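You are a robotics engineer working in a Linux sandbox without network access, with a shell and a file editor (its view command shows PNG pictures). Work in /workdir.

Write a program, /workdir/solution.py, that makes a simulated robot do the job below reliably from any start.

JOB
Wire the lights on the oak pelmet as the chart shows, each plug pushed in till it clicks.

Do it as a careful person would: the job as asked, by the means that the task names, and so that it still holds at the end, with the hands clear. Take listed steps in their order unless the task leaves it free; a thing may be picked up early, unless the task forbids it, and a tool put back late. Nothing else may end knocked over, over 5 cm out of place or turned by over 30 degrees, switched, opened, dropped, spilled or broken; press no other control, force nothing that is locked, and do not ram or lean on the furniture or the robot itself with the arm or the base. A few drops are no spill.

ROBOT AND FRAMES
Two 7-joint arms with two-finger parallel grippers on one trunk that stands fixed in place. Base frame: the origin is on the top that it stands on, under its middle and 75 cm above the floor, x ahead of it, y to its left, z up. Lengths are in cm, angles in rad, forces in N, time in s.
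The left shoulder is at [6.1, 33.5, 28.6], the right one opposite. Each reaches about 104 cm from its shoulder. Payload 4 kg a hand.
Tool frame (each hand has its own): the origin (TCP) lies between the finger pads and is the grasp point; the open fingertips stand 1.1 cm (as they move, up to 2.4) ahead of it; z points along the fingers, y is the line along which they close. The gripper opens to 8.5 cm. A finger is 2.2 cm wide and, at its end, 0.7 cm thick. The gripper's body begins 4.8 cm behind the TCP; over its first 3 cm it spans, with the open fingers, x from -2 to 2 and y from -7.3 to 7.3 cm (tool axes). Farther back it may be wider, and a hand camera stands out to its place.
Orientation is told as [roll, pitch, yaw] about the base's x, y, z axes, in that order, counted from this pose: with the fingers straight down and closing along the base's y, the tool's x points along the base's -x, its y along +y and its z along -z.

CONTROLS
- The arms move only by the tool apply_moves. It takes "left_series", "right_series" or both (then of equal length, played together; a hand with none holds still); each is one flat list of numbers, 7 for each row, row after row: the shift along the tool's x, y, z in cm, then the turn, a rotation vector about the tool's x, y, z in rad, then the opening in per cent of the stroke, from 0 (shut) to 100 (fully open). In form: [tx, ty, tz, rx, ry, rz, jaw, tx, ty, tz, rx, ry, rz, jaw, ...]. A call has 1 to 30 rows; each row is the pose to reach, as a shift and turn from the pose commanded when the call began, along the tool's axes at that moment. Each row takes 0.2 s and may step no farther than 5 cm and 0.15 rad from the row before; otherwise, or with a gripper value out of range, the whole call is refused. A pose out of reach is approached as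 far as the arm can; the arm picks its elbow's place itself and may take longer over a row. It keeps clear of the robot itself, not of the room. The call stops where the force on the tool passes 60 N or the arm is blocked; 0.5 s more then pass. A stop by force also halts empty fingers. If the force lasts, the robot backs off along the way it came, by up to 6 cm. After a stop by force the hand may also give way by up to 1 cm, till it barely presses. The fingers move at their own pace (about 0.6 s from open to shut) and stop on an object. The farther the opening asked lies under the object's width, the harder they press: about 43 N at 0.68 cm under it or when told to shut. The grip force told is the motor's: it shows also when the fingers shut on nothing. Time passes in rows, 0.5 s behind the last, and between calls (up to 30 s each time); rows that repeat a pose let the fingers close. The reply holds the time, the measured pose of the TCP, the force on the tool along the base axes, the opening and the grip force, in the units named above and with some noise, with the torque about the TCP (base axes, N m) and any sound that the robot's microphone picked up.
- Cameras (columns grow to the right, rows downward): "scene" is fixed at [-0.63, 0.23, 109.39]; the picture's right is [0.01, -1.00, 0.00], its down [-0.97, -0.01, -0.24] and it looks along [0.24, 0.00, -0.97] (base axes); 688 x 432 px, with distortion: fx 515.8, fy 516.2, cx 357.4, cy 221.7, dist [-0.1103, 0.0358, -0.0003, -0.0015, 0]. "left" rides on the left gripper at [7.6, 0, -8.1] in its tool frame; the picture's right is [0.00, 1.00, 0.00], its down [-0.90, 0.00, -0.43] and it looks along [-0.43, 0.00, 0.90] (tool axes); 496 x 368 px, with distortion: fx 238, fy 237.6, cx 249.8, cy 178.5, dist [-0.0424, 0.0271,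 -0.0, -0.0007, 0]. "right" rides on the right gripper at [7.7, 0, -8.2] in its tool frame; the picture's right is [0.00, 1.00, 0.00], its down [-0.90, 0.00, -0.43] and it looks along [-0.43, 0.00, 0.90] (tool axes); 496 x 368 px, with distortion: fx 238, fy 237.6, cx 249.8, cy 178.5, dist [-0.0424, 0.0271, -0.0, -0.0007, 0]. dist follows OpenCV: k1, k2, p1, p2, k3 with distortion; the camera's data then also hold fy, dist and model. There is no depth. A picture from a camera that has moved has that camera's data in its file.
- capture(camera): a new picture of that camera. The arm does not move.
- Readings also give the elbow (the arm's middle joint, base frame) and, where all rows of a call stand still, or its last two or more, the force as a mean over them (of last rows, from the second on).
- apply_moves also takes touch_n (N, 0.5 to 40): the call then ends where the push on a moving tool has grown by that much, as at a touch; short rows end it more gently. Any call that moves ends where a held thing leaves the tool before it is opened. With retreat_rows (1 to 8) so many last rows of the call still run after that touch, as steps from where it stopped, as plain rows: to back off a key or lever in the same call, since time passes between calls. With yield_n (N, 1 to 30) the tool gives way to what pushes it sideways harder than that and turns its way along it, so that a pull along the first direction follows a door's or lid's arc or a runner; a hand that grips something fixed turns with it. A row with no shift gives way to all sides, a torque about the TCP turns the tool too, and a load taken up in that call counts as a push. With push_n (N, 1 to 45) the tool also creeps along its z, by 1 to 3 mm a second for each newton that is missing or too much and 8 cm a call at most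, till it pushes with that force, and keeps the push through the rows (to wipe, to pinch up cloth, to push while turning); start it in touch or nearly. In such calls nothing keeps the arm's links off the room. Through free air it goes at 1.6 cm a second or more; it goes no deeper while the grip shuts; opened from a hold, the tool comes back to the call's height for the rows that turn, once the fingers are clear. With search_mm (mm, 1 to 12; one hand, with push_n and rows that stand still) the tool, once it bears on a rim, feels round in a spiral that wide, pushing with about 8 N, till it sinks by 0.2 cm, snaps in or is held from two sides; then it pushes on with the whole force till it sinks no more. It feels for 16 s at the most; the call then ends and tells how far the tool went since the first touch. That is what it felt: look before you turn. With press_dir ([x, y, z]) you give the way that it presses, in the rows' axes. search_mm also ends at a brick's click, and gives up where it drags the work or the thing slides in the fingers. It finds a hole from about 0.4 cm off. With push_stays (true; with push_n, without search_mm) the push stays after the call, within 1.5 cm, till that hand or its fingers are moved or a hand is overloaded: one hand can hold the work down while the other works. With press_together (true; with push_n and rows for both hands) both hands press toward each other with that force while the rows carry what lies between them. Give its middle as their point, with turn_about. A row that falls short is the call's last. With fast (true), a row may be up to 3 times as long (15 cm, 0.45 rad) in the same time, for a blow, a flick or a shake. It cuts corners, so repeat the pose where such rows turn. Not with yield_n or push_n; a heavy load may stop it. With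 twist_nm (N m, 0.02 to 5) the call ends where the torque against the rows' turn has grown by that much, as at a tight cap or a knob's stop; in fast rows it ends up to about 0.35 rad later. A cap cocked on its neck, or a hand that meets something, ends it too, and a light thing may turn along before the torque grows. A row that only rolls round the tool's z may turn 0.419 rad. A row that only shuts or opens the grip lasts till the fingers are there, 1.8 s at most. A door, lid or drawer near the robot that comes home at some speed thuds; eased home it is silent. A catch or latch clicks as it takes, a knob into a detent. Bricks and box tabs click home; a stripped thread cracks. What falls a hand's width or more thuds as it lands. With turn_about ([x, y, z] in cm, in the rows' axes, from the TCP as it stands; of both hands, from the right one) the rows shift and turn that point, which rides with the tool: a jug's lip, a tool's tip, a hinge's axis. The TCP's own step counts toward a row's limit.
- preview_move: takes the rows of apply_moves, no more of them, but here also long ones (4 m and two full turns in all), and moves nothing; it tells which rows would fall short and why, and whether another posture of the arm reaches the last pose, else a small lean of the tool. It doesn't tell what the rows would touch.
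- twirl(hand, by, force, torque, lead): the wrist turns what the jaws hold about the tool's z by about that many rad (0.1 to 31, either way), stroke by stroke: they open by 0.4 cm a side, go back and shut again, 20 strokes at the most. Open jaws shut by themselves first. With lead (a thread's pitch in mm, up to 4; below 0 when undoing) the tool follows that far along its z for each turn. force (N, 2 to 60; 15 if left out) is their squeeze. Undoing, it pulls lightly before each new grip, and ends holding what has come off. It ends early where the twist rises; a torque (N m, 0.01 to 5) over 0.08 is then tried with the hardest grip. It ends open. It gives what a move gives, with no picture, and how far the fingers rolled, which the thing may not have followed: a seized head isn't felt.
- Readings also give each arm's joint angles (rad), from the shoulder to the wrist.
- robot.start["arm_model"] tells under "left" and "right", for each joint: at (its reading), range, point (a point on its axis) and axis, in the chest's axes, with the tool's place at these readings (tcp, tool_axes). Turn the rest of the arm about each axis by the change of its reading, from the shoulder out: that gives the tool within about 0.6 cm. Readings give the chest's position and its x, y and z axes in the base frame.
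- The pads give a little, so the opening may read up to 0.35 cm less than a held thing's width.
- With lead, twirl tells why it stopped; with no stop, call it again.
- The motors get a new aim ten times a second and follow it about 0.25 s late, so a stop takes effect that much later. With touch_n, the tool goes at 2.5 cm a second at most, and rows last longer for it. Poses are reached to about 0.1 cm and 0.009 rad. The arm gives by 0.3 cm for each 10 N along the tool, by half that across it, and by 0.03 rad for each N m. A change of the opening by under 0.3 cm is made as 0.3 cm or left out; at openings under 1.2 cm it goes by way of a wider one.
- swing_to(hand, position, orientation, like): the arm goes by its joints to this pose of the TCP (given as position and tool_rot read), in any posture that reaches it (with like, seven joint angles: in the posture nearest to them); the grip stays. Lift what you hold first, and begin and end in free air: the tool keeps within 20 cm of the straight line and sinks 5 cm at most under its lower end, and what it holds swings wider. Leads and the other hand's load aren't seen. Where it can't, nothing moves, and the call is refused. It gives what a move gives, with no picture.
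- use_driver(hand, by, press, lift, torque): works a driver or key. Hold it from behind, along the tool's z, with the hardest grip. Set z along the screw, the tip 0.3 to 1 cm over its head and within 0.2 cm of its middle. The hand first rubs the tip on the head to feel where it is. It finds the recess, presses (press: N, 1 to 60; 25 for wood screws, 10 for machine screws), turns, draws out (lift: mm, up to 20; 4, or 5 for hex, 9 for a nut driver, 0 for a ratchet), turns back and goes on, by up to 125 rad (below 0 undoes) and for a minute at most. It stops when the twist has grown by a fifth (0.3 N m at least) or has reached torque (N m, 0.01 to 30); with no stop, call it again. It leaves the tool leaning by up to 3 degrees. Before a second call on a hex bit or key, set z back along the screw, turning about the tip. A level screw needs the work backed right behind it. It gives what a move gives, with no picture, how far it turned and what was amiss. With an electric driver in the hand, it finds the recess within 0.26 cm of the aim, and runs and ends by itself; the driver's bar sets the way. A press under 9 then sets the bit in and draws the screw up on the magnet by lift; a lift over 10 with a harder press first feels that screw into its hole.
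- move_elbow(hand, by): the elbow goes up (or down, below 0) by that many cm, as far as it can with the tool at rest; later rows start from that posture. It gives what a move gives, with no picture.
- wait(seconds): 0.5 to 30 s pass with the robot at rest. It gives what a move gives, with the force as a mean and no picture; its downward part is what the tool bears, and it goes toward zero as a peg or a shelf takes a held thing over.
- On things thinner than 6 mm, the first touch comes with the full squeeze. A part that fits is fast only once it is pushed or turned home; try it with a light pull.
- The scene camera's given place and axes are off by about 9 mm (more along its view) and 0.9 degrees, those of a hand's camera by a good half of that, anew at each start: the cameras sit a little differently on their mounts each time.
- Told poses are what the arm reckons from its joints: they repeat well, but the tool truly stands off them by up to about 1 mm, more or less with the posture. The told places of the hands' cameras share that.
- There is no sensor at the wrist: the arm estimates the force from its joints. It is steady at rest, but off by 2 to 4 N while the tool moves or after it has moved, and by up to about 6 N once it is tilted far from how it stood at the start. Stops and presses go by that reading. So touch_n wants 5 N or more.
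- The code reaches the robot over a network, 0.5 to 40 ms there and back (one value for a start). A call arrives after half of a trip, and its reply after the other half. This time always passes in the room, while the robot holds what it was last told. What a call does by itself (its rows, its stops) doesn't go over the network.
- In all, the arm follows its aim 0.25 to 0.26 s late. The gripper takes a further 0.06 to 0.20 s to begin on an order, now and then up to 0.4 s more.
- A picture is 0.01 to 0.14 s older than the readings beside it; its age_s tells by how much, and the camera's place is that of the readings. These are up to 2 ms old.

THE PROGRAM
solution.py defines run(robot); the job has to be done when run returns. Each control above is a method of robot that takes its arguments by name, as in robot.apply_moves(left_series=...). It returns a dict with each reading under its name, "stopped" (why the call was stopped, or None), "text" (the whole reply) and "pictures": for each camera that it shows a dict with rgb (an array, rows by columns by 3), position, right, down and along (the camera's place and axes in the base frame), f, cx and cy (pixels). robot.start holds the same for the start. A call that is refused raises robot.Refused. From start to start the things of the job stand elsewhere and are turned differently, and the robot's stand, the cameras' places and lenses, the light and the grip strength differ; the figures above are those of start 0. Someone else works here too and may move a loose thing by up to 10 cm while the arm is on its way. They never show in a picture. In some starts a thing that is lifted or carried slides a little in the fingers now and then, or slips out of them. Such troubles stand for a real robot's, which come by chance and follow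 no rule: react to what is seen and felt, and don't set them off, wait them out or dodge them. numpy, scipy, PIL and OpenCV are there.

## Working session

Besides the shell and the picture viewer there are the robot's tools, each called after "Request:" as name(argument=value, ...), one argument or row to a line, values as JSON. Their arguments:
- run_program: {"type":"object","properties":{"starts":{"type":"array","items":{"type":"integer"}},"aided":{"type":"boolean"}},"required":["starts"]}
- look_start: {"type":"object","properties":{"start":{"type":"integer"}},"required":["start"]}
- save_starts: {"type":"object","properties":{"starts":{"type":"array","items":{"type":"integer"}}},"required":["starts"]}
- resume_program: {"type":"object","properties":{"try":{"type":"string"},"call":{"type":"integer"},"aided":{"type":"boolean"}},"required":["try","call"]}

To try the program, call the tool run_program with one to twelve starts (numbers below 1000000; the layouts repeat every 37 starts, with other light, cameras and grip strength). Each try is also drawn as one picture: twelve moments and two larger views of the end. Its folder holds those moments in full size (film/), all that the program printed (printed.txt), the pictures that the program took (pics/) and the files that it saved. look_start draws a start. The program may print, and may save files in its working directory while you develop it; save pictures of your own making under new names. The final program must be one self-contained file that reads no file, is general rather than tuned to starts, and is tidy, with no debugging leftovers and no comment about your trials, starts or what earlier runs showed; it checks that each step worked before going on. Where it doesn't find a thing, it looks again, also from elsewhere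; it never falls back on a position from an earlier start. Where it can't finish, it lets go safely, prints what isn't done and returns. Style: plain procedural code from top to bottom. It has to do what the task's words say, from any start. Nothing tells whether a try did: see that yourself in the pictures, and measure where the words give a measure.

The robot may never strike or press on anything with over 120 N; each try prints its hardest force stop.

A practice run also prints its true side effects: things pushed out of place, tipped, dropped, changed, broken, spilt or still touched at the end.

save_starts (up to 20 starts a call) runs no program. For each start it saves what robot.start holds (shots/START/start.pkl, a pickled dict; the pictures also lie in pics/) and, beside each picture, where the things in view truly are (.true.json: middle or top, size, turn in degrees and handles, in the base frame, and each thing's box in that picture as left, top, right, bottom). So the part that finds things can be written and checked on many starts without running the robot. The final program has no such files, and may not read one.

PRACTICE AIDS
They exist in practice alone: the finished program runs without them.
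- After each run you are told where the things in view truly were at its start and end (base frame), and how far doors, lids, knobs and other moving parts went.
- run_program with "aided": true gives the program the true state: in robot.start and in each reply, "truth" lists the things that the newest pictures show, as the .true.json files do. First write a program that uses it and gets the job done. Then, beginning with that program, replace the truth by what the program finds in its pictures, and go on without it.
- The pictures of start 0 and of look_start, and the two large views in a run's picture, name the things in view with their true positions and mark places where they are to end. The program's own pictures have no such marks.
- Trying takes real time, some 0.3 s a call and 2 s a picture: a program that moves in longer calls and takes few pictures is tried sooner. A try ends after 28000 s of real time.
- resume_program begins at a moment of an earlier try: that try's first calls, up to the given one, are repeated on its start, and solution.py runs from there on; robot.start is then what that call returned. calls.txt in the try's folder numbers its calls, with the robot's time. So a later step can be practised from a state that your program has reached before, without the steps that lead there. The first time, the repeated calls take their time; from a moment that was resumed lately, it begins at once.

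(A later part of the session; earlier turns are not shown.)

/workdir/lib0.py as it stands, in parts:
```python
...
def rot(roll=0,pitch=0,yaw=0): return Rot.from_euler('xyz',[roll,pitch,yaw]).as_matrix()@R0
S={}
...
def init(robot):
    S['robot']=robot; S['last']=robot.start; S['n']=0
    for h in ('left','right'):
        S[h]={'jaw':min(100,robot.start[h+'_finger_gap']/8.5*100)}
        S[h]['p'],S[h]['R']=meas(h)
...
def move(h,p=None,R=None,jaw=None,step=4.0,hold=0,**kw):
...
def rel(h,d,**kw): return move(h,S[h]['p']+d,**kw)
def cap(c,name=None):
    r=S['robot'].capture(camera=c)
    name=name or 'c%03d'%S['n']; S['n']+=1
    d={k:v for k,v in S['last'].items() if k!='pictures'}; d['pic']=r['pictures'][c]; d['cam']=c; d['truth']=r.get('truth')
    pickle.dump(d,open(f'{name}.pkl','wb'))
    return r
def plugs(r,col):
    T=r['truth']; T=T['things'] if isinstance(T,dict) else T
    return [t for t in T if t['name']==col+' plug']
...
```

Request:
run_program(
  starts=[0],
  aided=true,
)

```text
start 0: the program ran to its end; ended at 47 s after 51 calls; force stops 0; side effects: none; picture: runs/006_start0/film.png
truly, at the start (base frame, cm): black lead middle [23.4, 36.2, 0.7]; black plug middle [25.3, 31.5, 0.7], turned -87.0 degrees; red lead middle [11.2, 22.9, 0.3]; red plug middle [19.2, 26.5, 0.7], turned -93.0 degrees; red plug middle [18.7, 18.5, 0.7], turned -93.0 degrees; white lead middle [11.4, -2.1, 0.3]; white plug middle [21.6, 3.3, 0.7], turned -103.0 degrees; white plug middle [18.4, -11.4, 0.7], turned -103.0 degrees; blue lead middle [21.1, -11.4, 0.3]; blue plug middle [30.4, -0.5, 0.7], turned -90.0 degrees; blue plug middle [30.3, -17.5, 0.7], turned -90.0 degrees; yellow lead middle [18.1, -31.1, 0.3]; yellow plug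 middle [26.0, -27.5, 0.7], turned -93.0 degrees; yellow plug middle [25.6, -35.5, 0.7], turned -93.0 degrees; wiring chart middle [54.0, 29.2, 12.1], turned -89.0 degrees; sealant gun middle [67.5, -9.0, 12.6], turned -180.0 degrees
truly, at the end (base frame, cm): black lead middle [23.4, 36.2, 0.7]; black plug middle [25.3, 31.5, 0.7], turned -87.0 degrees; red lead middle [11.2, 22.9, 0.3]; red plug middle [19.2, 26.5, 0.7], turned -93.0 degrees; red plug middle [18.7, 18.5, 0.7], turned -93.0 degrees; white lead middle [12.0, -2.4, 0.3]; white plug middle [21.6, 3.3, 0.7], turned -103.0 degrees; white plug middle [19.7, -11.8, 0.7], turned -105.0 degrees; blue lead middle [21.9, -12.5, 0.9]; blue plug middle [32.6, -4.0, 3.2], turned -91.0 degrees; blue plug middle [30.3, -17.5, 0.7], turned -90.0 degrees; yellow lead middle [18.1, -31.1, 0.3]; yellow plug middle [26.0, -27.5, 0.7], turned -93.0 degrees; yellow plug middle [25.6, -35.5, 0.7], turned -93.0 degrees; wiring chart middle [54.0, 29.2, 12.1], turned -89.0 degrees; note clip middle [37.6, -40.0, 3.4], turned -90.0 degrees
6 t 36.8 None
      TRUTH [{'centre': [32.2, -4.1, 2.8], 'yaw': -90.0, 'tilt': 85, 'foot_top_z': [1.9, 3.6]}, {'centre': [30.3, -17.5, 0.7], 'yaw': -90.0, 'tilt': 90, 'foot_top_z': [0.0, 1.3]}]
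move [30.4 -4.1  4.8]  right -> [30.45, -4.11, 4.79] [0.0, -0.002, 0.001] F [2.8, -1.0, -0.7] T [0.21, 0.37, 0.03] gap 1.4 42.7 t 37.6 None
OFFSET 0 -0.35
move [30.4 -4.1  4.7]  right -> [30.46, -4.08, 4.75] [0.0, -0.002, 0.001] F [1.7, -1.7, -0.2] T [0.31, 0.18, 0.1] gap 1.4 42.9 t 38.3 None
move [31.7 -4.1  4.7]  right -> [31.29, -4.11, 4.72] [-0.002, 0.005, 0.005] F [-6.3, -2.0, 0.5] T [0.23, 0.06, -0.05] gap 1.4 42.6 t 40.3 None
      TRUTH [{'centre': [32.2, -4.1, 2.7], 'yaw': -90.0, 'tilt': 85, 'foot_top_z': [1.8, 3.5]}, {'centre': [30.3, -17.5, 0.7], 'yaw': -90.0, 'tilt': 90, 'foot_top_z': [0.0, 1.3]}]
move [30.4 -4.1  4.7]  right -> [30.51, -4.12, 4.7] [0.0, -0.004, 0.001] F [3.8, -0.7, -0.2] T [0.21, 0.36, 0.02] gap 1.4 42.8 t 41.0 None
move [30.7  -3.8   5.35]  right -> [30.7, -3.81, 5.33] [0.0, -0.002, 0.001] F [1.6, -1.2, -0.7] T [0.24, 0.08, 0.01] gap 1.4 43.0 t 41.8 None
move [30.7  -3.8   5.35] {'push_n': 25, 'search_mm': 6, 'press_dir': [-1, 0, 0]} right -> [31.93, -4.04, 5.53] [-0.025, 0.091, -0.003] F [1.0, -1.1, -0.9] T [0.18, 0.01, -0.12] gap 1.4 43.0 t 45.1 stopped in row 4 (right hand): it sank and bears again, or is held from two sides; the commanded pose is now the measured one
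    ## ['the right tool went since the first touch: [0.59, -0.16, 0.21]', 'stopped in row 4 (right hand): it sank and bears again, or is held from two sides; the commanded pose is now the measured one'] ['the right tool went since the first touch']
      TRUTH [{'centre': [32.6, -4.1, 3.5], 'yaw': -90.0, 'tilt': 80, 'foot_top_z': [2.4, 4.5]}, {'centre': [30.3, -17.5, 0.7], 'yaw': -90.0, 'tilt': 90, 'foot_top_z': [0.0, 1.3]}]
move [31.93 -4.04  5.53]  right -> [31.93, -4.04, 5.53] [-0.025, 0.091, -0.003] F [1.9, -1.4, -0.7] T [0.16, 0.07, -0.12] gap 2.56 0.1 t 46.3 None
      TRUTH [{'centre': [32.6, -4.0, 3.2], 'yaw': -91.0, 'tilt': 89, 'foot_top_z': [2.4, 3.9]}, {'centre': [30.3, -17.5, 0.7], 'yaw': -90.0, 'tilt': 90, 'foot_top_z': [0.0, 1.3]}]
move [31.93 -4.04 11.53]  right -> [31.95, -4.03, 11.58] [-0.023, 0.089, -0.005] F [2.9, -0.3, -3.1] T [-0.01, 0.33, -0.02] gap 2.56 0.1 t 47.3 None
      TRUTH [{'centre': [32.6, -4.0, 3.2], 'yaw': -91.0, 'tilt': 89, 'foot_top_z': [2.4, 3.9]}, {'centre': [30.3, -17.5, 0.7], 'yaw': -90.0, 'tilt': 90, 'foot_top_z': [0.0, 1.3]}]
```

```bash
cd /workdir; D=$(ls -d runs/* | tail -1); cat $D/printed.txt | grep -v 'move \[30.4' | sed "s/, {'centre': \[30.3.*//" | cut -c1-400
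```

```text
move [29.4 -0.5 10. ]  right -> [29.33, -0.5, 9.99] [-0.002, 0.0, 0.004] F [1.6, -0.8, -0.2] T [0.24, 0.14, 0.02] gap 3.36 0.1 t 2.5 None
move [29.4 -0.5  2.6]  right -> [29.36, -0.49, 2.53] [-0.002, 0.002, 0.004] F [1.7, -0.7, -0.9] T [0.11, 0.1, 0.07] gap 3.36 0.1 t 3.8 None
move [29.4 -0.5  2.6]  right -> [29.44, -0.52, 2.63] [-0.002, 0.002, 0.004] F [2.1, -1.7, -2.1] T [0.26, 0.18, 0.04] gap 1.4 43.2 t 5.2 None
move [29.4  -0.5   5.05]  right -> [29.4, -0.54, 5.05] [0.0, 0.0, 0.004] F [1.1, -0.2, -1.0] T [0.06, 0.01, -0.07] gap 1.4 42.4 t 5.9 None
OFFSET 0.1 0
move [31.7  -4.    5.05]  right -> [31.49, -4.09, 5.08] [-0.005, 0.005, 0.002] F [-4.0, -2.1, 1.9] T [0.04, -0.03, -0.07] gap 1.4 43.5 t 8.6 None
      TRUTH [{'centre': [32.4, -4.1, 3.1], 'yaw': -90.0, 'tilt': 90, 'foot_top_z': [2.4, 3.8]}
OFFSET 0.2 0
move [31.7  -3.9   5.05]  right -> [31.47, -4.07, 5.04] [-0.005, 0.003, 0.002] F [-5.7, -3.2, 2.3] T [0.05, -0.26, -0.03] gap 1.4 42.3 t 12.0 None
      TRUTH [{'centre': [32.4, -4.1, 3.1], 'yaw': -90.0, 'tilt': 90, 'foot_top_z': [2.4, 3.7]}
OFFSET 0.3 0
move [31.7  -3.8   5.05]  right -> [31.48, -4.03, 5.03] [-0.005, 0.003, -0.002] F [-4.1, -3.6, 1.2] T [-0.04, -0.01, -0.18] gap 1.4 42.6 t 15.6 None
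      TRUTH [{'centre': [32.4, -4.1, 3.1], 'yaw': -90.0, 'tilt': 91, 'foot_top_z': [2.4, 3.7]}
OFFSET 0.4 0
move [31.7  -3.7   5.05]  right -> [31.27, -3.68, 5.07] [-0.002, 0.005, 0.005] F [-7.4, -1.0, 0.8] T [0.13, 0.06, 0.06] gap 1.4 42.9 t 19.2 None
      TRUTH [{'centre': [32.2, -3.7, 3.1], 'yaw': -90.0, 'tilt': 90, 'foot_top_z': [2.5, 3.8]}
OFFSET 0 0.1
move [31.7  -4.1   5.15]  right -> [31.46, -4.09, 5.05] [0.0, 0.006, 0.003] F [-5.3, -1.5, -0.1] T [0.23, -0.28, -0.05] gap 1.4 42.5 t 22.7 None
      TRUTH [{'centre': [32.4, -4.1, 3.1], 'yaw': -90.0, 'tilt': 90, 'foot_top_z': [2.4, 3.8]}
OFFSET 0 0.2
move [31.7  -4.1   5.25]  right -> [31.49, -4.1, 5.2] [0.0, 0.005, 0.002] F [-4.0, -1.2, -0.9] T [0.12, -0.01, 0.0] gap 1.4 43.2 t 26.3 None
      TRUTH [{'centre': [32.4, -4.1, 3.2], 'yaw': -90.0, 'tilt': 87, 'foot_top_z': [2.4, 4.0]}
OFFSET 0 0.3
move [31.7  -4.1   5.35]  right -> [31.48, -4.1, 5.33] [0.0, 0.003, 0.002] F [-5.5, -0.2, 1.1] T [-0.09, -0.29, -0.03] gap 1.4 42.4 t 29.8 None
      TRUTH [{'centre': [32.4, -4.1, 3.3], 'yaw': -90.0, 'tilt': 85, 'foot_top_z': [2.4, 4.2]}
OFFSET 0 -0.15
move [31.7 -4.1  4.9]  right -> [31.28, -4.13, 4.88] [-0.001, 0.005, 0.003] F [-5.9, -0.4, 2.2] T [-0.01, 0.2, 0.01] gap 1.4 42.7 t 33.4 None
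      TRUTH [{'centre': [32.2, -4.1, 2.9], 'yaw': -90.0, 'tilt': 85, 'foot_top_z': [2.0, 3.7]}
OFFSET 0 -0.25
move [31.7 -4.1  4.8]  right -> [31.28, -4.09, 4.77] [-0.002, 0.005, 0.006] F [-7.3, -0.5, 2.3] T [0.09, 0.01, -0.03] gap 1.4 42.6 t 36.8 None
      TRUTH [{'centre': [32.2, -4.1, 2.8], 'yaw': -90.0, 'tilt': 85, 'foot_top_z': [1.9, 3.6]}
OFFSET 0 -0.35
move [31.7 -4.1  4.7]  right -> [31.29, -4.11, 4.72] [-0.002, 0.005, 0.005] F [-6.3, -2.0, 0.5] T [0.23, 0.06, -0.05] gap 1.4 42.6 t 40.3 None
      TRUTH [{'centre': [32.2, -4.1, 2.7], 'yaw': -90.0, 'tilt': 85, 'foot_top_z': [1.8, 3.5]}
move [30.7  -3.8   5.35]  right -> [30.7, -3.81, 5.33] [0.0, -0.002, 0.001] F [1.6, -1.2, -0.7] T [0.24, 0.08, 0.01] gap 1.4 43.0 t 41.8 None
move [30.7  -3.8   5.35] {'push_n': 25, 'search_mm': 6, 'press_dir': [-1, 0, 0]} right -> [31.93, -4.04, 5.53] [-0.025, 0.091, -0.003] F [1.0, -1.1, -0.9] T [0.18, 0.01, -0.12] gap 1.4 43.0 t 45.1 stopped in row 4 (right hand): it sank and bears again, or is held from two sides; the commanded pose is now the measured one
    ## ['the right tool went since the first touch: [0.59, -0.16, 0.21]', 'stopped in row 4 (right hand): it sank and bears again, or is held from two sides; the commanded pose is now the measured one'] ['the right tool went since the first touch']
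      TRUTH [{'centre': [32.6, -4.1, 3.5], 'yaw': -90.0, 'tilt': 80, 'foot_top_z': [2.4, 4.5]}
move [31.93 -4.04  5.53]  right -> [31.93, -4.04, 5.53] [-0.025, 0.091, -0.003] F [1.9, -1.4, -0.7] T [0.16, 0.07, -0.12] gap 2.56 0.1 t 46.3 None
      TRUTH [{'centre': [32.6, -4.0, 3.2], 'yaw': -91.0, 'tilt': 89, 'foot_top_z': [2.4, 3.9]}
move [31.93 -4.04 11.53]  right -> [31.95, -4.03, 11.58] [-0.023, 0.089, -0.005] F [2.9, -0.3, -3.1] T [-0.01, 0.33, -0.02] gap 2.56 0.1 t 47.3 None
      TRUTH [{'centre': [32.6, -4.0, 3.2], 'yaw': -91.0, 'tilt': 89, 'foot_top_z': [2.4, 3.9]}
```

```bash
cd /workdir; cat > ex4.py <<'E'
SOCK={'black':[29.3],'white':[25.7,6.1],'red':[12.5,2.7],'yellow':[-0.7,-10.5],'blue':[-4.1,-32.5]}
SG={'left':1,'right':-1}
def wrap(a): return (a+np.pi)%(2*np.pi)-np.pi
def cost(h,p,pitch,yaw):
    R=rot(0,pitch,yaw); w=np.array(p)-31*R[:,2]-[6,33*SG[h],28.6]
    d=np.linalg.norm(w); rel=SG[h]*(yaw-np.arctan2(w[1],w[0]))
    if d<25.2 or d>70 or rel<-0.55 or rel>5: return 100
    return max(0,-rel)+max(0,d-50)/100
def things(r):
    T=r['truth']; return T['things'] if isinstance(T,dict) else T
def park(h):
    if S[h].get('parked'): return
    p=S[h]['p']; move(h,[p[0],p[1],max(p[2],14)])
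    move(h,[33,SG[h]*30,16],rot(0,0.1,0)); move(h,[30,SG[h]*52,20],rot(0,0,SG[h]*0.6)); S[h]['parked']=True
def use(h):
    park('left' if h=='right' else 'right')
    if S[h].get('parked'): move(h,[33,SG[h]*30,16],rot(0,0.1,0))
    S[h]['parked']=False
def tcap(h,tag,col):
    r=cap(h); 
    print('   PIC',S['n']-1,tag,col,[(t['centre'],t['yaw'],t['tilt']) for t in plugs(r,col)])
    return r
def run(robot):
    init(robot)
    end=[c for t in things(robot.start) if t['name']=='black lead' for c in t['corners'] if c[2]>3][0]
    X=end[0]+0.3; Y=end[1]-37.5
    for h in SG:
        p=S[h]['p']; move(h,[X-1,p[1],22],rot()); tcap(h,'first','none')
    park('right')
    for h,ys in (('left',(27.5,9)),('right',(1,-32.5))):
        use(h)
        for y in ys:
            for x,z,pt,yw in ((X-2.5,17,0,0),(X-3.5,8,0.05,0.4),(X-3.5,8,0.05,-0.4),(X-1,10,0.35,0)):
                if cost(h,[x,Y+y,z],pt,yw)<100: move(h,[x,Y+y,z],rot(0,pt,yw),jaw=100); tcap(h,'calib','none')
    for col,ys in SOCK.items():
        for k,y in enumerate(ys):
            y+=Y
            h='left' if y>0 else 'right'
            L=[]
            for yy in (y,y-15,y+15):
                use(h); move(h,[33,np.clip(yy,-36,36),18],rot(0,0.3,0),jaw=100)
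                r=tcap(h,'survey',col)
                L+=[t for t in plugs(r,col) if t['centre'][2]<2.5 or t['centre'][0]<X-2.5]
                r=robot.capture(camera='scene'); L+=[t for t in plugs(r,col) if t['centre'][2]<2.5 or t['centre'][0]<X-2.5]
                if L: break
            if not L: print('NOT FOUND',col); continue
            t=max(L,key=lambda t:t['centre'][1])
            def target(t):
                a=wrap(np.radians(t['yaw']+90)); return np.array(t['centre'][:2])-0.9*np.array([np.cos(a),np.sin(a)]),a
            g,a=target(t)
            C=[(cost(h,[*g,2.6],pt,a)+cost(h,[X-3.5,y,5],pt,0)+3*pt+0.05*bool(S[h].get('parked')),h,pt) for h in SG for pt in np.arange(0,0.46,0.05)]
            c,h,pt=min(C); print('PLAN',col,k,g,a,c,h,pt)
            if c>=100: continue
            use(h)
            def tcp(g,a,z): return np.array([*g,z])-1.85*rot(0,pt,a)[:,2]
            zg=0.7+1.1*np.sin(pt)*0.7
            move(h,tcp(g,a,10),rot(0,pt,a),jaw=36)
            move(h,tcp(g,a,5)); r=tcap(h,'hover',col)
            L=plugs(r,col)
            if L: g,a=target(min(L,key=lambda t:np.linalg.norm(t['centre'][:2]-g)))
            move(h,tcp(g,a,3),rot(0,pt,a))
            move(h,tcp(g,a,zg),step=1.5); tcap(h,'down',col)
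            r=move(h,jaw=0); tcap(h,'grip',col)
            if abs(r[h+'_finger_gap']-1.35)>0.2: print('BAD GRIP'); move(h,jaw=36); rel(h,[0,0,12]); continue
            move(h,tcp(g,a,6))
            move(h,tcp([X-5.2,y],0,6),rot(0,pt,0),step=2.5)
            move(h,tcp([X-4.2,y],0,zg+2.45)); r=tcap(h,'pre',col)
            L=plugs(r,col); t=min(L,key=lambda t:np.linalg.norm(t['centre']-S[h]['p']))
            e=np.array(t['centre'])-[X-3.3,y,3.1]; print('INHAND',np.round(e,2),t['yaw'],t['tilt'])
            if np.abs(e).max()>1.5: print('LOST'); move(h,jaw=36); rel(h,[0,0,12]); continue
            if np.abs(e).max()>0.15: rel(h,-e)
            rel(h,[1.5,0,0],step=0.5); ok=False
            for i in range(6):
                r=rel(h,[0.4,0,0],step=0.2)
                if 'heard' in r: ok=True; break
            tcap(h,'in',col); print('RESULT',col,k,ok)
            p=S[h]['p'].copy(); p[0]=r[h+'_position'][0]+0.1; move(h,p)
            move(h,jaw=25); rel(h,[0,0,5]); tcap(h,'after',col)
            rel(h,[0,0,5])
    park('left'); park('right')
E
cat lib0.py ex4.py > solution.py
```

```text
(no output)
```

Request:
run_program(
  starts=[0,1,2],
  aided=true,
)

```text
start 0: the program ran to its end; ended at 323 s after 306 calls; force stops 0; side effects: none; picture: runs/007_start0/film.png
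truly, at the start (base frame, cm): black lead middle [23.4, 36.2, 0.7]; black plug middle [25.3, 31.5, 0.7], turned -87.0 degrees; red lead middle [11.2, 22.9, 0.3]; red plug middle [19.2, 26.5, 0.7], turned -93.0 degrees; red plug middle [18.7, 18.5, 0.7], turned -93.0 degrees; white lead middle [11.4, -2.1, 0.3]; white plug middle [21.6, 3.3, 0.7], turned -103.0 degrees; white plug middle [18.4, -11.4, 0.7], turned -103.0 degrees; blue lead middle [21.1, -11.4, 0.3]; blue plug middle [30.4, -0.5, 0.7], turned -90.0 degrees; blue plug middle [30.3, -17.5, 0.7], turned -90.0 degrees; yellow lead middle [18.1, -31.1, 0.3]; yellow plug middle [26.0, -27.5, 0.7], turned -93.0 degrees; yellow plug middle [25.6, -35.5, 0.7], turned -93.0 degrees; wiring chart middle [54.0, 29.2, 12.1], turned -89.0 degrees; sealant gun middle [67.5, -9.0, 12.6], turned -180.0 degrees
truly, at the end (base frame, cm): black lead middle [26.3, 33.7, 1.6]; black plug middle [33.1, 29.3, 3.1], turned -90.0 degrees; red lead middle [28.9, 6.2, 2.7]; red plug middle [33.1, 12.5, 3.1], turned -89.0 degrees; red plug middle [32.3, 3.4, 2.9], turned 71.0 degrees; white lead middle [25.0, 15.9, 1.4]; white plug middle [33.1, 25.7, 3.1], turned -90.0 degrees; white plug middle [33.0, 6.1, 3.1], turned -91.0 degrees; blue lead middle [21.2, -9.2, 0.3]; blue plug middle [31.9, -0.5, 0.7], turned -106.0 degrees; blue plug middle [29.5, -17.4, 0.7], turned -103.0 degrees; yellow lead middle [25.6, -5.5, 1.7]; yellow plug middle [32.9, -0.7, 3.1], turned -90.0 degrees; yellow plug middle [33.1, -10.5, 3.1], turned -90.0 degrees; note clip middle [37.6, -50.0, 3.4], turned -90.0 degrees; brass edge pull middle [35.9, -55.7, 2.3], turned -90.0 degrees
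right -> [31.25, 0.45, 11.84] [0.0, -0.002, -0.33] F [2.5, -0.8, 1.5] T [0.16, 0.16, -0.05] gap 3.08 0.0 t 307.3 None
move [31.25  0.29  6.85]  right -> [31.33, 0.34, 6.9] [0.002, -0.002, -0.33] F [1.2, -0.5, 1.4] T [0.13, -0.03, -0.04] gap 3.08 0.1 t 308.9 None
   PIC 72 hover blue [([32.1, 0.0, 0.7], -109.0, 90), ([29.5, -17.5, 0.7], -102.0, 90)]
move [31.25  0.29  4.85]  right -> [31.2, 0.32, 4.98] [0.002, -0.002, -0.328] F [-0.4, -2.4, 5.1] T [0.32, 0.02, 0.16] gap 3.08 0.0 t 309.7 None
move [31.25  0.29  2.55]  right -> [31.21, 0.31, 2.61] [0.002, -0.002, -0.33] F [-0.2, -2.0, 0.0] T [0.06, 0.0, 0.01] gap 3.08 0.0 t 310.8 None
    ## ['heard: pop'] ['heard']
   PIC 73 down blue [([32.1, 0.0, 0.7], -109.0, 90), ([29.5, -17.5, 0.7], -102.0, 90)]
move [31.25  0.29  2.55]  right -> [31.01, -0.08, 2.51] [-0.007, 0.0, -0.331] F [-3.3, -8.3, 0.9] T [0.09, 0.2, -0.09] gap 1.44 42.6 t 312.0 None
   PIC 74 grip blue [([32.0, -0.4, 0.7], -109.0, 90), ([29.5, -17.4, 0.7], -103.0, 90)]
move [31.25  0.29  7.85]  right -> [31.33, 0.48, 7.99] [0.005, -0.001, -0.328] F [0.8, -0.9, -0.7] T [0.31, 0.1, 0.18] gap 0.0 34.9 t 313.2 stopped in row 2 (right hand): the held thing left the tool; the commanded pose is now the measured one
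    ## ['stopped in row 2 (right hand): the held thing left the tool; the commanded pose is now the measured one'] []
move [ 29.2  -32.5    7.85]  right -> [29.13, -32.51, 7.84] [0.005, -0.002, -0.002] F [2.1, -0.1, -0.4] T [0.1, 0.27, -0.1] gap 0.0 34.9 t 316.5 None
move [ 30.2 -32.5   5. ]  right -> [30.21, -32.5, 5.04] [0.003, 0.0, -0.002] F [0.2, -1.5, 1.4] T [0.25, 0.02, -0.05] gap 0.0 35.1 t 317.3 None
   PIC 75 pre blue [([31.9, -0.5, 0.7], -106.0, 90), ([29.5, -17.4, 0.7], -103.0, 90)]
INHAND [-1.6 15.1 -2.4] -103.0 90
LOST
move [ 30.2 -32.5   5. ]  right -> [30.22, -32.51, 5.03] [0.002, 0.0, -0.002] F [0.9, -1.1, 0.7] T [0.23, 0.21, -0.03] gap 3.08 0.1 t 318.4 None
move [ 30.2 -32.5  17. ]  right -> [30.15, -32.47, 17.05] [0.0, -0.002, -0.002] F [1.9, -0.3, -2.0] T [0.13, 0.22, -0.16] gap 3.08 0.0 t 319.7 None
move [ 30.2 -32.5  17. ]  right -> [30.17, -32.47, 17.03] [0.002, 0.0, -0.002] F [2.2, -0.2, -1.6] T [0.14, 0.29, -0.18] gap 3.08 0.0 t 320.4 None
move [ 33. -30.  16.]  right -> [32.98, -30.0, 16.02] [0.004, 0.098, -0.001] F [1.7, -1.8, 1.3] T [0.18, 0.13, 0.02] gap 3.08 0.1 t 321.5 None
move [ 30. -52.  20.]  right -> [30.01, -52.11, 20.0] [0.005, 0.004, -0.6] F [1.1, -0.5, -0.2] T [0.03, 0.1, -0.06] gap 3.08 0.0 t 323.2 None

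start 1: the program ran to its end; ended at 287 s after 300 calls; force stops 1, the hardest at 65 N; side effects: none; picture: runs/007_start1/film.png
truly, at the start (base frame, cm): black lead middle [23.6, 34.3, 0.7]; black plug middle [25.9, 28.3, 0.7], turned -88.0 degrees; red lead middle [21.1, 20.7, 0.3]; red plug middle [28.8, 25.0, 0.7], turned -88.0 degrees; red plug middle [29.1, 17.0, 0.7], turned -88.0 degrees; white lead middle [9.9, 9.3, 0.3]; white plug middle [20.8, 13.4, 0.7], turned -109.0 degrees; white plug middle [15.8, -0.7, 0.7], turned -109.0 degrees; blue lead middle [16.1, -13.9, 0.3]; blue plug middle [23.9, -4.0, 0.7], turned -80.0 degrees; blue plug middle [26.8, -20.7, 0.7], turned -80.0 degrees; yellow lead middle [17.1, -32.4, 0.3]; yellow plug middle [24.5, -27.7, 0.7], turned -85.0 degrees; yellow plug middle [25.2, -35.7, 0.7], turned -85.0 degrees; sealant gun middle [67.5, -9.0, 12.6], turned -180.0 degrees; upstand sample middle [68.0, -30.0, 12.5], turned -180.0 degrees
truly, at the end (base frame, cm): black lead middle [26.3, 33.7, 1.6]; black plug middle [33.1, 29.3, 3.1], turned -90.0 degrees; red lead middle [21.7, 16.6, 0.3]; red plug middle [29.4, 18.8, 0.7], turned -97.0 degrees; red plug middle [29.0, 16.6, 0.7], turned -62.0 degrees; white lead middle [25.4, 14.3, 2.1]; white plug middle [32.9, 25.6, 3.1], turned -87.0 degrees; white plug middle [33.1, 6.1, 3.1], turned -90.0 degrees; blue lead middle [26.7, -18.3, 2.1]; blue plug middle [33.1, -4.1, 3.1], turned -90.0 degrees; blue plug middle [33.1, -32.5, 3.1], turned -90.0 degrees; yellow lead middle [27.1, -5.4, 3.5]; yellow plug middle [33.0, -0.7, 3.0], turned -90.0 degrees; yellow plug middle [33.1, -10.5, 3.1], turned -90.0 degrees; note clip middle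 [37.6, -50.0, 3.4], turned -90.0 degrees; brass edge pull middle [35.9, -55.7, 2.3], turned -90.0 degrees
7.4, 3.9, 2.4] T [-0.18, -0.46, -0.08] gap 1.4 41.1 t 275.9 None
    ## ['stops so far: 3, the hardest at 65 N'] ['stops so far']
move [ 32.19 -32.5    5.04]  right -> [31.83, -32.49, 4.95] [0.002, 0.056, 0.007] F [-10.3, 5.3, 2.1] T [-0.19, -0.43, -0.01] gap 1.4 40.9 t 276.8 None
    ## ['stops so far: 3, the hardest at 65 N'] ['stops so far']
move [ 32.59 -32.5    5.04]  right -> [32.22, -32.46, 4.98] [0.002, 0.059, 0.007] F [-12.2, 5.4, 4.2] T [-0.28, -0.54, 0.05] gap 1.4 40.4 t 277.7 None
    ## ['stops so far: 3, the hardest at 65 N'] ['stops so far']
move [ 32.99 -32.5    5.04]  right -> [32.41, -32.47, 4.97] [0.002, 0.061, 0.005] F [-14.7, 4.3, 3.8] T [-0.05, -0.53, -0.02] gap 1.4 40.8 t 278.6 None
    ## ['heard: snap', 'stops so far: 3, the hardest at 65 N'] ['heard', 'stops so far']
   PIC 74 in blue [([33.1, -4.1, 3.1], -90.0, 89), ([33.1, -32.5, 3.1], -90.0, 90)]
RESULT blue 1 True
move [ 32.51 -32.5    5.04]  right -> [32.39, -32.47, 4.95] [0.002, 0.052, 0.005] F [-7.3, 3.5, 1.3] T [-0.08, -0.55, 0.01] gap 1.4 40.8 t 279.3 None
    ## ['stops so far: 3, the hardest at 65 N'] ['stops so far']
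move [ 32.51 -32.5    5.04]  right -> [32.39, -32.47, 4.95] [0.001, 0.054, 0.005] F [-4.0, 1.1, 0.5] T [-0.14, -0.56, -0.03] gap 2.16 0.0 t 281.2 None
    ## ['stops so far: 3, the hardest at 65 N'] ['stops so far']
move [ 32.51 -32.5   10.04]  right -> [32.55, -32.56, 9.91] [-0.003, 0.045, 0.005] F [-2.9, -0.4, -0.9] T [0.26, -0.43, -0.14] gap 2.16 0.0 t 282.1 None
    ## ['stops so far: 3, the hardest at 65 N'] ['stops so far']
   PIC 75 after blue [([33.1, -4.1, 3.1], -90.0, 89), ([33.1, -32.5, 3.1], -90.0, 90)]
move [ 32.51 -32.5   15.04]  right -> [32.54, -32.62, 14.93] [-0.003, 0.044, 0.003] F [-2.7, -0.7, 0.4] T [0.21, -0.27, -0.08] gap 2.16 0.1 t 283.0 None
    ## ['stops so far: 3, the hardest at 65 N'] ['stops so far']
move [ 32.51 -32.5   15.04]  right -> [32.54, -32.59, 14.9] [-0.004, 0.045, 0.005] F [-2.7, -0.4, 0.9] T [0.17, -0.29, -0.09] gap 2.16 0.0 t 283.7 None
    ## ['stops so far: 3, the hardest at 65 N'] ['stops so far']
move [ 33. -30.  16.]  right -> [33.01, -30.07, 15.89] [-0.005, 0.101, 0.005] F [-1.8, -1.7, 0.0] T [0.39, -0.26, -0.16] gap 2.16 0.1 t 284.4 None
    ## ['stops so far: 3, the hardest at 65 N'] ['stops so far']
move [ 30. -52.  20.]  right -> [30.04, -52.03, 19.92] [0.0, -0.006, -0.599] F [-0.9, 1.3, 1.6] T [-0.11, -0.04, 0.01] gap 2.16 0.1 t 286.8 None
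    ## ['stops so far: 3, the hardest at 65 N'] ['stops so far']

start 2: the program ran to its end; ended at 265 s after 285 calls; force stops 0; side effects: none; picture: runs/007_start2/film.png
truly, at the start (base frame, cm): black lead middle [28.6, 41.8, 0.7]; black plug middle [30.6, 37.5, 0.7], turned -86.0 degrees; red lead middle [26.0, 27.8, 0.3]; red plug middle [34.0, 31.2, 0.7], turned -94.0 degrees; red plug middle [33.5, 23.3, 0.7], turned -94.0 degrees; white lead middle [21.0, 10.5, 0.3]; white plug middle [30.4, 17.4, 0.7], turned -94.0 degrees; white plug middle [29.3, 2.4, 0.7], turned -94.0 degrees; blue lead middle [21.6, -14.5, 0.3]; blue plug middle [33.7, -11.1, 0.7], turned -117.0 degrees; blue plug middle [26.1, -26.3, 0.7], turned -117.0 degrees; yellow lead middle [26.8, -26.1, 0.3]; yellow plug middle [35.1, -23.2, 0.7], turned -98.0 degrees; yellow plug middle [34.0, -31.1, 0.7], turned -98.0 degrees; wiring chart middle [61.7, 34.2, 12.1], turned -91.0 degrees; note clip middle [42.6, -35.0, 3.4], turned -90.0 degrees
truly, at the end (base frame, cm): black lead middle [31.3, 38.8, 1.6]; black plug middle [38.0, 34.3, 3.1], turned -90.0 degrees; red lead middle [33.1, 11.1, 2.4]; red plug middle [38.1, 17.5, 3.1], turned -90.0 degrees; red plug middle [38.1, 7.7, 3.1], turned -90.0 degrees; white lead middle [35.6, 18.9, 2.9]; white plug middle [38.0, 30.6, 3.1], turned -87.0 degrees; white plug middle [38.1, 11.1, 3.1], turned -90.0 degrees; blue lead middle [32.2, -12.6, 1.8]; blue plug middle [38.1, -27.5, 3.1], turned -90.0 degrees; blue plug middle [38.0, 0.9, 3.1], turned -89.0 degrees; yellow lead middle [31.7, -4.0, 1.5]; yellow plug middle [38.1, 4.3, 3.1], turned -90.0 degrees; yellow plug middle [37.4, -13.8, 0.7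], turned -128.0 degrees; coin cup middle [32.1, -50.9, 2.7], turned -89.0 degrees; coin cup middle [23.5, -50.9, 2.7], turned -90.0 degrees
[0.0, 0.0, -1.904] F [-0.7, -0.3, -1.1] T [0.09, -0.2, -0.22] gap 1.4 25.7 t 248.0 None
move [ 34.2  -27.5    7.85]  right -> [34.2, -27.51, 7.87] [-0.004, -0.002, 0.0] F [-0.4, -0.1, -0.9] T [0.13, 0.18, -0.26] gap 1.4 26.5 t 251.3 None
move [ 35.2 -27.5   5. ]  right -> [35.19, -27.46, 4.98] [-0.004, -0.002, -0.002] F [-1.2, 0.2, 1.6] T [-0.02, -0.27, -0.09] gap 1.4 25.9 t 252.1 None
   PIC 75 pre blue [([36.1, -27.5, 3.1], -90.0, 90), ([38.0, 0.9, 3.1], -90.0, 90)]
INHAND [0. 0. 0.] -90.0 90
move [ 36.7 -27.5   5. ]  right -> [36.49, -27.48, 5.05] [-0.003, 0.002, 0.0] F [-6.6, 1.5, 3.6] T [-0.24, -0.22, -0.05] gap 1.4 25.9 t 253.2 None
move [ 37.1 -27.5   5. ]  right -> [36.65, -27.47, 5.04] [-0.002, 0.007, 0.002] F [-10.4, 2.5, 4.1] T [-0.38, -0.19, -0.04] gap 1.4 26.2 t 254.2 None
move [ 37.5 -27.5   5. ]  right -> [36.73, -27.49, 5.07] [-0.003, 0.014, 0.004] F [-16.5, 2.5, 5.6] T [-0.4, -0.22, -0.01] gap 1.4 25.7 t 255.1 None
move [ 37.9 -27.5   5. ]  right -> [36.89, -27.49, 5.03] [-0.004, 0.017, 0.004] F [-20.7, 2.3, 5.8] T [-0.27, -0.19, -0.01] gap 1.4 25.6 t 256.1 None
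move [ 38.3 -27.5   5. ]  right -> [37.28, -27.49, 5.03] [-0.004, 0.017, 0.002] F [-21.3, 3.1, 6.8] T [-0.35, -0.09, -0.11] gap 1.4 26.1 t 257.0 None
    ## ['heard: snap'] ['heard']
   PIC 76 in blue [([38.1, -27.5, 3.1], -90.0, 90), ([38.0, 0.9, 3.1], -90.0, 90)]
RESULT blue 1 True
move [ 37.38 -27.5    5.  ]  right -> [37.25, -27.49, 5.0] [-0.004, 0.005, 0.0] F [-3.9, 1.2, 2.1] T [-0.24, 0.16, -0.17] gap 1.4 26.1 t 257.8 None
move [ 37.38 -27.5    5.  ]  right -> [37.25, -27.49, 5.0] [-0.004, 0.005, 0.0] F [0.3, 1.2, 0.6] T [-0.23, 0.0, -0.2] gap 2.07 0.0 t 259.6 None
move [ 37.38 -27.5   10.  ]  right -> [37.38, -27.5, 10.04] [-0.004, -0.005, 0.0] F [-0.6, -1.2, 0.9] T [0.26, -0.11, -0.3] gap 2.07 0.0 t 260.6 None
   PIC 77 after blue [([38.1, -27.5, 3.1], -90.0, 91), ([38.0, 0.9, 3.1], -89.0, 90)]
move [ 37.38 -27.5   15.  ]  right -> [37.38, -27.49, 15.04] [-0.004, -0.005, 0.0] F [0.0, 1.5, 0.3] T [-0.19, -0.03, -0.18] gap 2.07 0.1 t 261.6 None
move [ 37.38 -27.5   15.  ]  right -> [37.39, -27.48, 14.99] [-0.003, -0.002, 0.0] F [0.4, 1.0, 1.1] T [-0.16, -0.06, -0.16] gap 2.07 0.1 t 262.3 None
move [ 33. -30.  16.]  right -> [33.06, -29.98, 16.04] [-0.002, 0.099, 0.0] F [0.2, 0.8, -0.3] T [0.06, 0.03, -0.07] gap 2.07 0.1 t 263.2 None
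move [ 30. -52.  20.]  right -> [30.08, -52.08, 20.05] [0.0, -0.004, -0.599] F [0.0, 2.4, -0.1] T [-0.29, 0.11, -0.07] gap 2.07 0.0 t 265.1 None
```

```bash
cd /workdir; for D in $(ls -d runs/* | tail -3); do echo $D; grep -E 'PLAN|RESULT|INHAND|BAD|LOST|NOT|##|Error' $D/printed.txt | cut -c1-220; done
```

```text
runs/007_start0
PLAN black 0 [24.40123342 31.45289764] 0.05235987755982974 0.39713036006715735 right 0.0
INHAND [ 0.   0.  -0.1] -90.0 90
    ## ['heard: snap'] ['heard']
RESULT black 0 True
PLAN white 0 [20.72306694  3.50245595] -0.22689280275926293 0.0 left 0.0
INHAND [0.1 0.  0. ] -90.0 90
    ## ['heard: snap'] ['heard']
RESULT white 0 True
PLAN white 1 [22.71287948 -1.81966716] -1.361356816555577 0.05 right 0.0
INHAND [ 0.3  0.  -0.1] -91.0 91
    ## ['heard: snap'] ['heard']
RESULT white 1 True
PLAN red 0 [18.30123342 26.54710236] -0.05235987755982974 0.18402591324253004 right 0.0
    ## ['right hand out of reach, approached as far as the arm can: row 15 (row 15: the arm would meet the other arm; short by 1.0 cm and 0.0 rad)'] []
    ## ['right hand out of reach, approached as far as the arm can: row 2 (row 2: the arm would meet the other arm; short by 1.0 cm and 0.0 rad)'] []
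INHAND [-0.1  0.1  0.1] -90.0 90
    ## ['heard: snap'] ['heard']
RESULT red 0 True
PLAN red 1 [21.98712052 15.51966716] 1.7802358370342164 0.5910318461916861 right 0.0
INHAND [-0.1  0.1  0.5] 18.0 93
    ## ['heard: snap'] ['heard']
RESULT red 1 True
PLAN yellow 0 [ 25.10123342 -27.45289764] -0.05235987755982974 0.18595675569286768 left 0.0
INHAND [0.1 0.  0. ] -90.0 90
    ## ['heard: snap'] ['heard']
RESULT yellow 0 True
PLAN yellow 1 [ 23.33393702 -17.57780909] -1.1519173063162575 0.09364744665902591 left 0.0
INHAND [ 0.2 -0.1 -0.2] -91.0 90
    ## ['heard: snap'] ['heard']
RESULT yellow 1 True
PLAN blue 0 [30.83932572  0.36313453] -0.2967059728390362 0.0 right 0.0
BAD GRIP
PLAN blue 1 [31.24903328  0.29301134] -0.3316125578789224 0.0 right 0.0
    ## ['heard: pop'] ['heard']
    ## ['stopped in row 2 (right hand): the held thing left the tool; the commanded pose is now the measured one'] []
INHAND [-1.6 15.1 -2.4] -103.0 90
LOST
runs/007_start1
PLAN black 0 [25.00054826 28.26859045] 0.03490658503988664 0.36840344264596875 right 0.0
INHAND [0. 0. 0.] -90.0 90
    ## ['heard: snap'] ['heard']
RESULT black 0 True
PLAN white 0 [19.94903328 13.69301134] -0.3316125578789224 0.15000000000000002 left 0.05
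INHAND [-0.1  0.   0. ] -90.0 90
    ## ['heard: snap'] ['heard']
RESULT white 0 True
PLAN white 1 [17.15920898  2.58891951] -1.413716694115407 0.05 right 0.0
INHAND [0.  0.  0.1] -90.0 90
    ## ['heard: snap'] ['heard']
RESULT white 1 True
PLAN red 0 [27.90054826 24.96859045] 0.03490658503988664 0.15000000000000002 left 0.05
    ## ['stops so far: 1', 'stopped in row 6 (left hand): the arm was blocked; the commanded pose is now the measured one'] ['stops so far']
    ## ['stops so far: 2', 'stopped in row 2 (left hand): the arm was blocked; the commanded pose is now the measured one'] ['stops so far']
INHAND [-1.   6.5  0.9] -88.0 87
LOST
    ## ['stops so far: 2'] ['stops so far']
    ## ['stops so far: 2'] ['stops so far']
    ## ['stops so far: 2'] ['stops so far']
PLAN red 1 [28.70123342 19.84710236] -0.05235987755982974 0.0 left 0.0
    ## ['stops so far: 2'] ['stops so far']
    ## ['stops so far: 2'] ['stops so far']
    ## ['stops so far: 2'] ['stops so far']
    ## ['stops so far: 2'] ['stops so far']
    ## ['stops so far: 3, the hardest at 65 N', 'stopped in row 1 (left hand): the force on the tool passed its limit at 65 N (the readings are from after the stop); the commanded pose is now the measured one'] ['stops s
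BAD GRIP
    ## ['stops so far: 3, the hardest at 65 N'] ['stops so far']
    ## ['stops so far: 3, the hardest at 65 N'] ['stops so far']
    ## ['stops so far: 3, the hardest at 65 N'] ['stops so far']
    ## ['stops so far: 3, the hardest at 65 N'] ['stops so far']
    ## ['stops so far: 3, the hardest at 65 N'] ['stops so far']
    ## ['stops so far: 3, the hardest at 65 N'] ['stops so far']
    ## ['stops so far: 3, the hardest at 65 N'] ['stops so far']
PLAN yellow 0 [ 23.60342477 -27.77844017] 0.08726646259971638 0.18473611469697815 left 0.0
    ## ['stops so far: 3, the hardest at 65 N'] ['stops so far']
    ## ['stops so far: 3, the hardest at 65 N'] ['stops so far']
    ## ['stops so far: 3, the hardest at 65 N'] ['stops so far']
    ## ['stops so far: 3, the hardest at 65 N'] ['stops so far']
    ## ['stops so far: 3, the hardest at 65 N'] ['stops so far']
    ## ['stops so far: 3, the hardest at 65 N'] ['stops so far']
    ## ['stops so far: 3, the hardest at 65 N'] ['stops so far']
    ## ['stops so far: 3, the hardest at 65 N'] ['stops so far']
    ## ['stops so far: 3, the hardest at 65 N'] ['stops so far']
    ## ['stops so far: 3, the hardest at 65 N'] ['stops so far']
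    ## ['stops so far: 3, the hardest at 65 N'] ['stops so far']
    ## ['stops so far: 3, the hardest at 65 N'] ['stops so far']
INHAND [-0.1  0.1 -0.1] -90.0 90
    ## ['stops so far: 3, the hardest at 65 N'] ['stops so far']
    ## ['stops so far: 3, the hardest at 65 N'] ['stops so far']
    ## ['stops so far: 3, the hardest at 65 N'] ['stops so far']
    ## ['heard: snap', 'stops so far: 3, the hardest at 65 N'] ['heard', 'stops so far']
RESULT yellow 0 True
    ## ['stops so far: 3, the hardest at 65 N'] ['stops so far']
    ## ['stops so far: 3, the hardest at 65 N'] ['stops so far']
    ## ['stops so far: 3, the hardest at 65 N'] ['stops so far']
    ## ['stops so far: 3, the hardest at 65 N'] ['stops so far']
    ## ['stops so far: 3, the hardest at 65 N'] ['stops so far']
    ## ['stops so far: 3, the hardest at 65 N'] ['stops so far']
    ## ['stops so far: 3, the hardest at 65 N'] ['stops so far']
    ## ['stops so far: 3, the hardest at 65 N'] ['stops so far']
    ## ['stops so far: 3, the hardest at 65 N'] ['stops so far']
PLAN yellow 1 [ 22.62155983 -21.00342477] -1.4835298641951802 0.33521976915763013 left 0.0
    ## ['stops so far: 3, the hardest at 65 N'] ['stops so far']
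    ## ['stops so far: 3, the hardest at 65 N'] ['stops so far']
    ## ['stops so far: 3, the hardest at 65 N'] ['stops so far']
    ## ['stops so far: 3, the hardest at 65 N'] ['stops so far']
    ## ['stops so far: 3, the hardest at 65 N'] ['stops so far']
    ## ['stops so far: 3, the hardest at 65 N'] ['stops so far']
    ## ['stops so far: 3, the hardest at 65 N'] ['stops so far']
    ## ['stops so far: 3, the hardest at 65 N'] ['stops so far']
    ## ['stops so far: 3, the hardest at 65 N'] ['stops so far']
    ## ['stops so far: 3, the hardest at 65 N'] ['stops so far']
    ## ['stops so far: 3, the hardest at 65 N'] ['stops so far']
    ## ['stops so far: 3, the hardest at 65 N'] ['stops so far']
INHAND [-0.2  0.  -0.1] -90.0 89
    ## ['stops so far: 3, the hardest at 65 N'] ['stops so far']
    ## ['stops so far: 3, the hardest at 65 N'] ['stops so far']
    ## ['stops so far: 3, the hardest at 65 N'] ['stops so far']
    ## ['stops so far: 3, the hardest at 65 N'] ['stops so far']
    ## ['stops so far: 3, the hardest at 65 N'] ['stops so far']
    ## ['stops so far: 3, the hardest at 65 N'] ['stops so far']
    ## ['heard: snap', 'stops so far: 3, the hardest at 65 N'] ['heard', 'stops so far']
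RESULT yellow 1 True
    ## ['stops so far: 3, the hardest at 65 N'] ['stops so far']
    ## ['stops so far: 3, the hardest at 65 N'] ['stops so far']
    ## ['stops so far: 3, the hardest at 65 N'] ['stops so far']
    ## ['stops so far: 3, the hardest at 65 N'] ['stops so far']
    ## ['stops so far: 3, the hardest at 65 N'] ['stops so far']
    ## ['stops so far: 3, the hardest at 65 N'] ['stops so far']
    ## ['stops so far: 3, the hardest at 65 N'] ['stops so far']
    ## ['stops so far: 3, the hardest at 65 N'] ['stops so far']
    ## ['stops so far: 3, the hardest at 65 N'] ['stops so far']
PLAN blue 0 [23.01367302 -4.15628336] 0.17453292519943275 0.0 right 0.0
    ## ['stops so far: 3, the hardest at 65 N'] ['stops so far']
    ## ['stops so far: 3, the hardest at 65 N'] ['stops so far']
    ## ['stops so far: 3, the hardest at 65 N'] ['stops so far']
    ## ['stops so far: 3, the hardest at 65 N'] ['stops so far']
    ## ['stops so far: 3, the hardest at 65 N'] ['stops so far']
    ## ['stops so far: 3, the hardest at 65 N'] ['stops so far']
    ## ['stops so far: 3, the hardest at 65 N'] ['stops so far']
    ## ['stops so far: 3, the hardest at 65 N'] ['stops so far']
INHAND [ 0.3 -0.1 -0.2] -89.0 84
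    ## ['stops so far: 3, the hardest at 65 N'] ['stops so far']
    ## ['stops so far: 3, the hardest at 65 N'] ['stops so far']
    ## ['stops so far: 3, the hardest at 65 N'] ['stops so far']
    ## ['stops so far: 3, the hardest at 65 N'] ['stops so far']
    ## ['stops so far: 3, the hardest at 65 N'] ['stops so far']
    ## ['stops so far: 3, the hardest at 65 N'] ['stops so far']
    ## ['heard: snap', 'stops so far: 3, the hardest at 65 N'] ['heard', 'stops so far']
RESULT blue 0 True
    ## ['stops so far: 3, the hardest at 65 N'] ['stops so far']
    ## ['stops so far: 3, the hardest at 65 N'] ['stops so far']
    ## ['stops so far: 3, the hardest at 65 N'] ['stops so far']
    ## ['stops so far: 3, the hardest at 65 N'] ['stops so far']
    ## ['stops so far: 3, the hardest at 65 N'] ['stops so far']
PLAN blue 1 [ 26.20013707 -20.18429283] -0.017453292519943098 0.15000000000000002 right 0.05
    ## ['stops so far: 3, the hardest at 65 N'] ['stops so far']
    ## ['stops so far: 3, the hardest at 65 N'] ['stops so far']
    ## ['stops so far: 3, the hardest at 65 N'] ['stops so far']
    ## ['stops so far: 3, the hardest at 65 N'] ['stops so far']
    ## ['stops so far: 3, the hardest at 65 N'] ['stops so far']
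    ## ['stops so far: 3, the hardest at 65 N'] ['stops so far']
    ## ['stops so far: 3, the hardest at 65 N'] ['stops so far']
    ## ['stops so far: 3, the hardest at 65 N'] ['stops so far']
INHAND [0. 0. 0.] -90.0 90
    ## ['stops so far: 3, the hardest at 65 N'] ['stops so far']
    ## ['stops so far: 3, the hardest at 65 N'] ['stops so far']
    ## ['stops so far: 3, the hardest at 65 N'] ['stops so far']
    ## ['heard: snap', 'stops so far: 3, the hardest at 65 N'] ['heard', 'stops so far']
RESULT blue 1 True
    ## ['stops so far: 3, the hardest at 65 N'] ['stops so far']
    ## ['stops so far: 3, the hardest at 65 N'] ['stops so far']
    ## ['stops so far: 3, the hardest at 65 N'] ['stops so far']
    ## ['stops so far: 3, the hardest at 65 N'] ['stops so far']
    ## ['stops so far: 3, the hardest at 65 N'] ['stops so far']
    ## ['stops so far: 3, the hardest at 65 N'] ['stops so far']
    ## ['stops so far: 3, the hardest at 65 N'] ['stops so far']
runs/007_start2
PLAN black 0 [29.70219235 37.43721917] 0.06981317007977328 0.2996193141772787 left 0.05
INHAND [0.1 0.1 0. ] -90.0 90
    ## ['heard: snap'] ['heard']
RESULT black 0 True
PLAN white 0 [29.50219235 17.46278083] -0.06981317007977328 0.0 left 0.0
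INHAND [ 0.  -0.1  0. ] -90.0 90
    ## ['heard: snap'] ['heard']
RESULT white 0 True
PLAN white 1 [29.27747559  6.29465283] -1.0821041362364845 0.08792006841165538 right 0.0
INHAND [0. 0. 0.] -90.0 90
    ## ['heard: snap'] ['heard']
RESULT white 1 True
PLAN red 0 [33.10219235 31.26278083] -0.06981317007977328 0.005801898086881488 left 0.0
INHAND [0. 0. 0.] -90.0 90
    ## ['heard: snap'] ['heard']
RESULT red 0 True
PLAN red 1 [33.92155983 20.60342477] 1.4835298641951802 0.0 left 0.0
INHAND [-0.1  0.   0. ] -89.0 90
    ## ['heard: snap'] ['heard']
RESULT red 1 True
PLAN yellow 0 [ 34.20875874 -23.07474421] -0.13962634015954656 0.05 right 0.0
INHAND [0.  0.  0.1] -90.0 90
    ## ['heard: snap'] ['heard']
RESULT yellow 0 True
PLAN yellow 1 [ 33.27480747 -13.45259418] -0.8028514559173914 0.0 right 0.0
BAD GRIP
PLAN blue 0 [28.54519649 -6.59017513] 0.5759586531581289 0.0 left 0.0
INHAND [-0.1 -0.  -0.2] -90.0 90
    ## ['heard: snap'] ['heard']
RESULT blue 0 True
PLAN blue 1 [34.89301134 -7.34903328] -1.902408884673819 0.0 right 0.0
INHAND [0. 0. 0.] -90.0 90
    ## ['heard: snap'] ['heard']
RESULT blue 1 True
```

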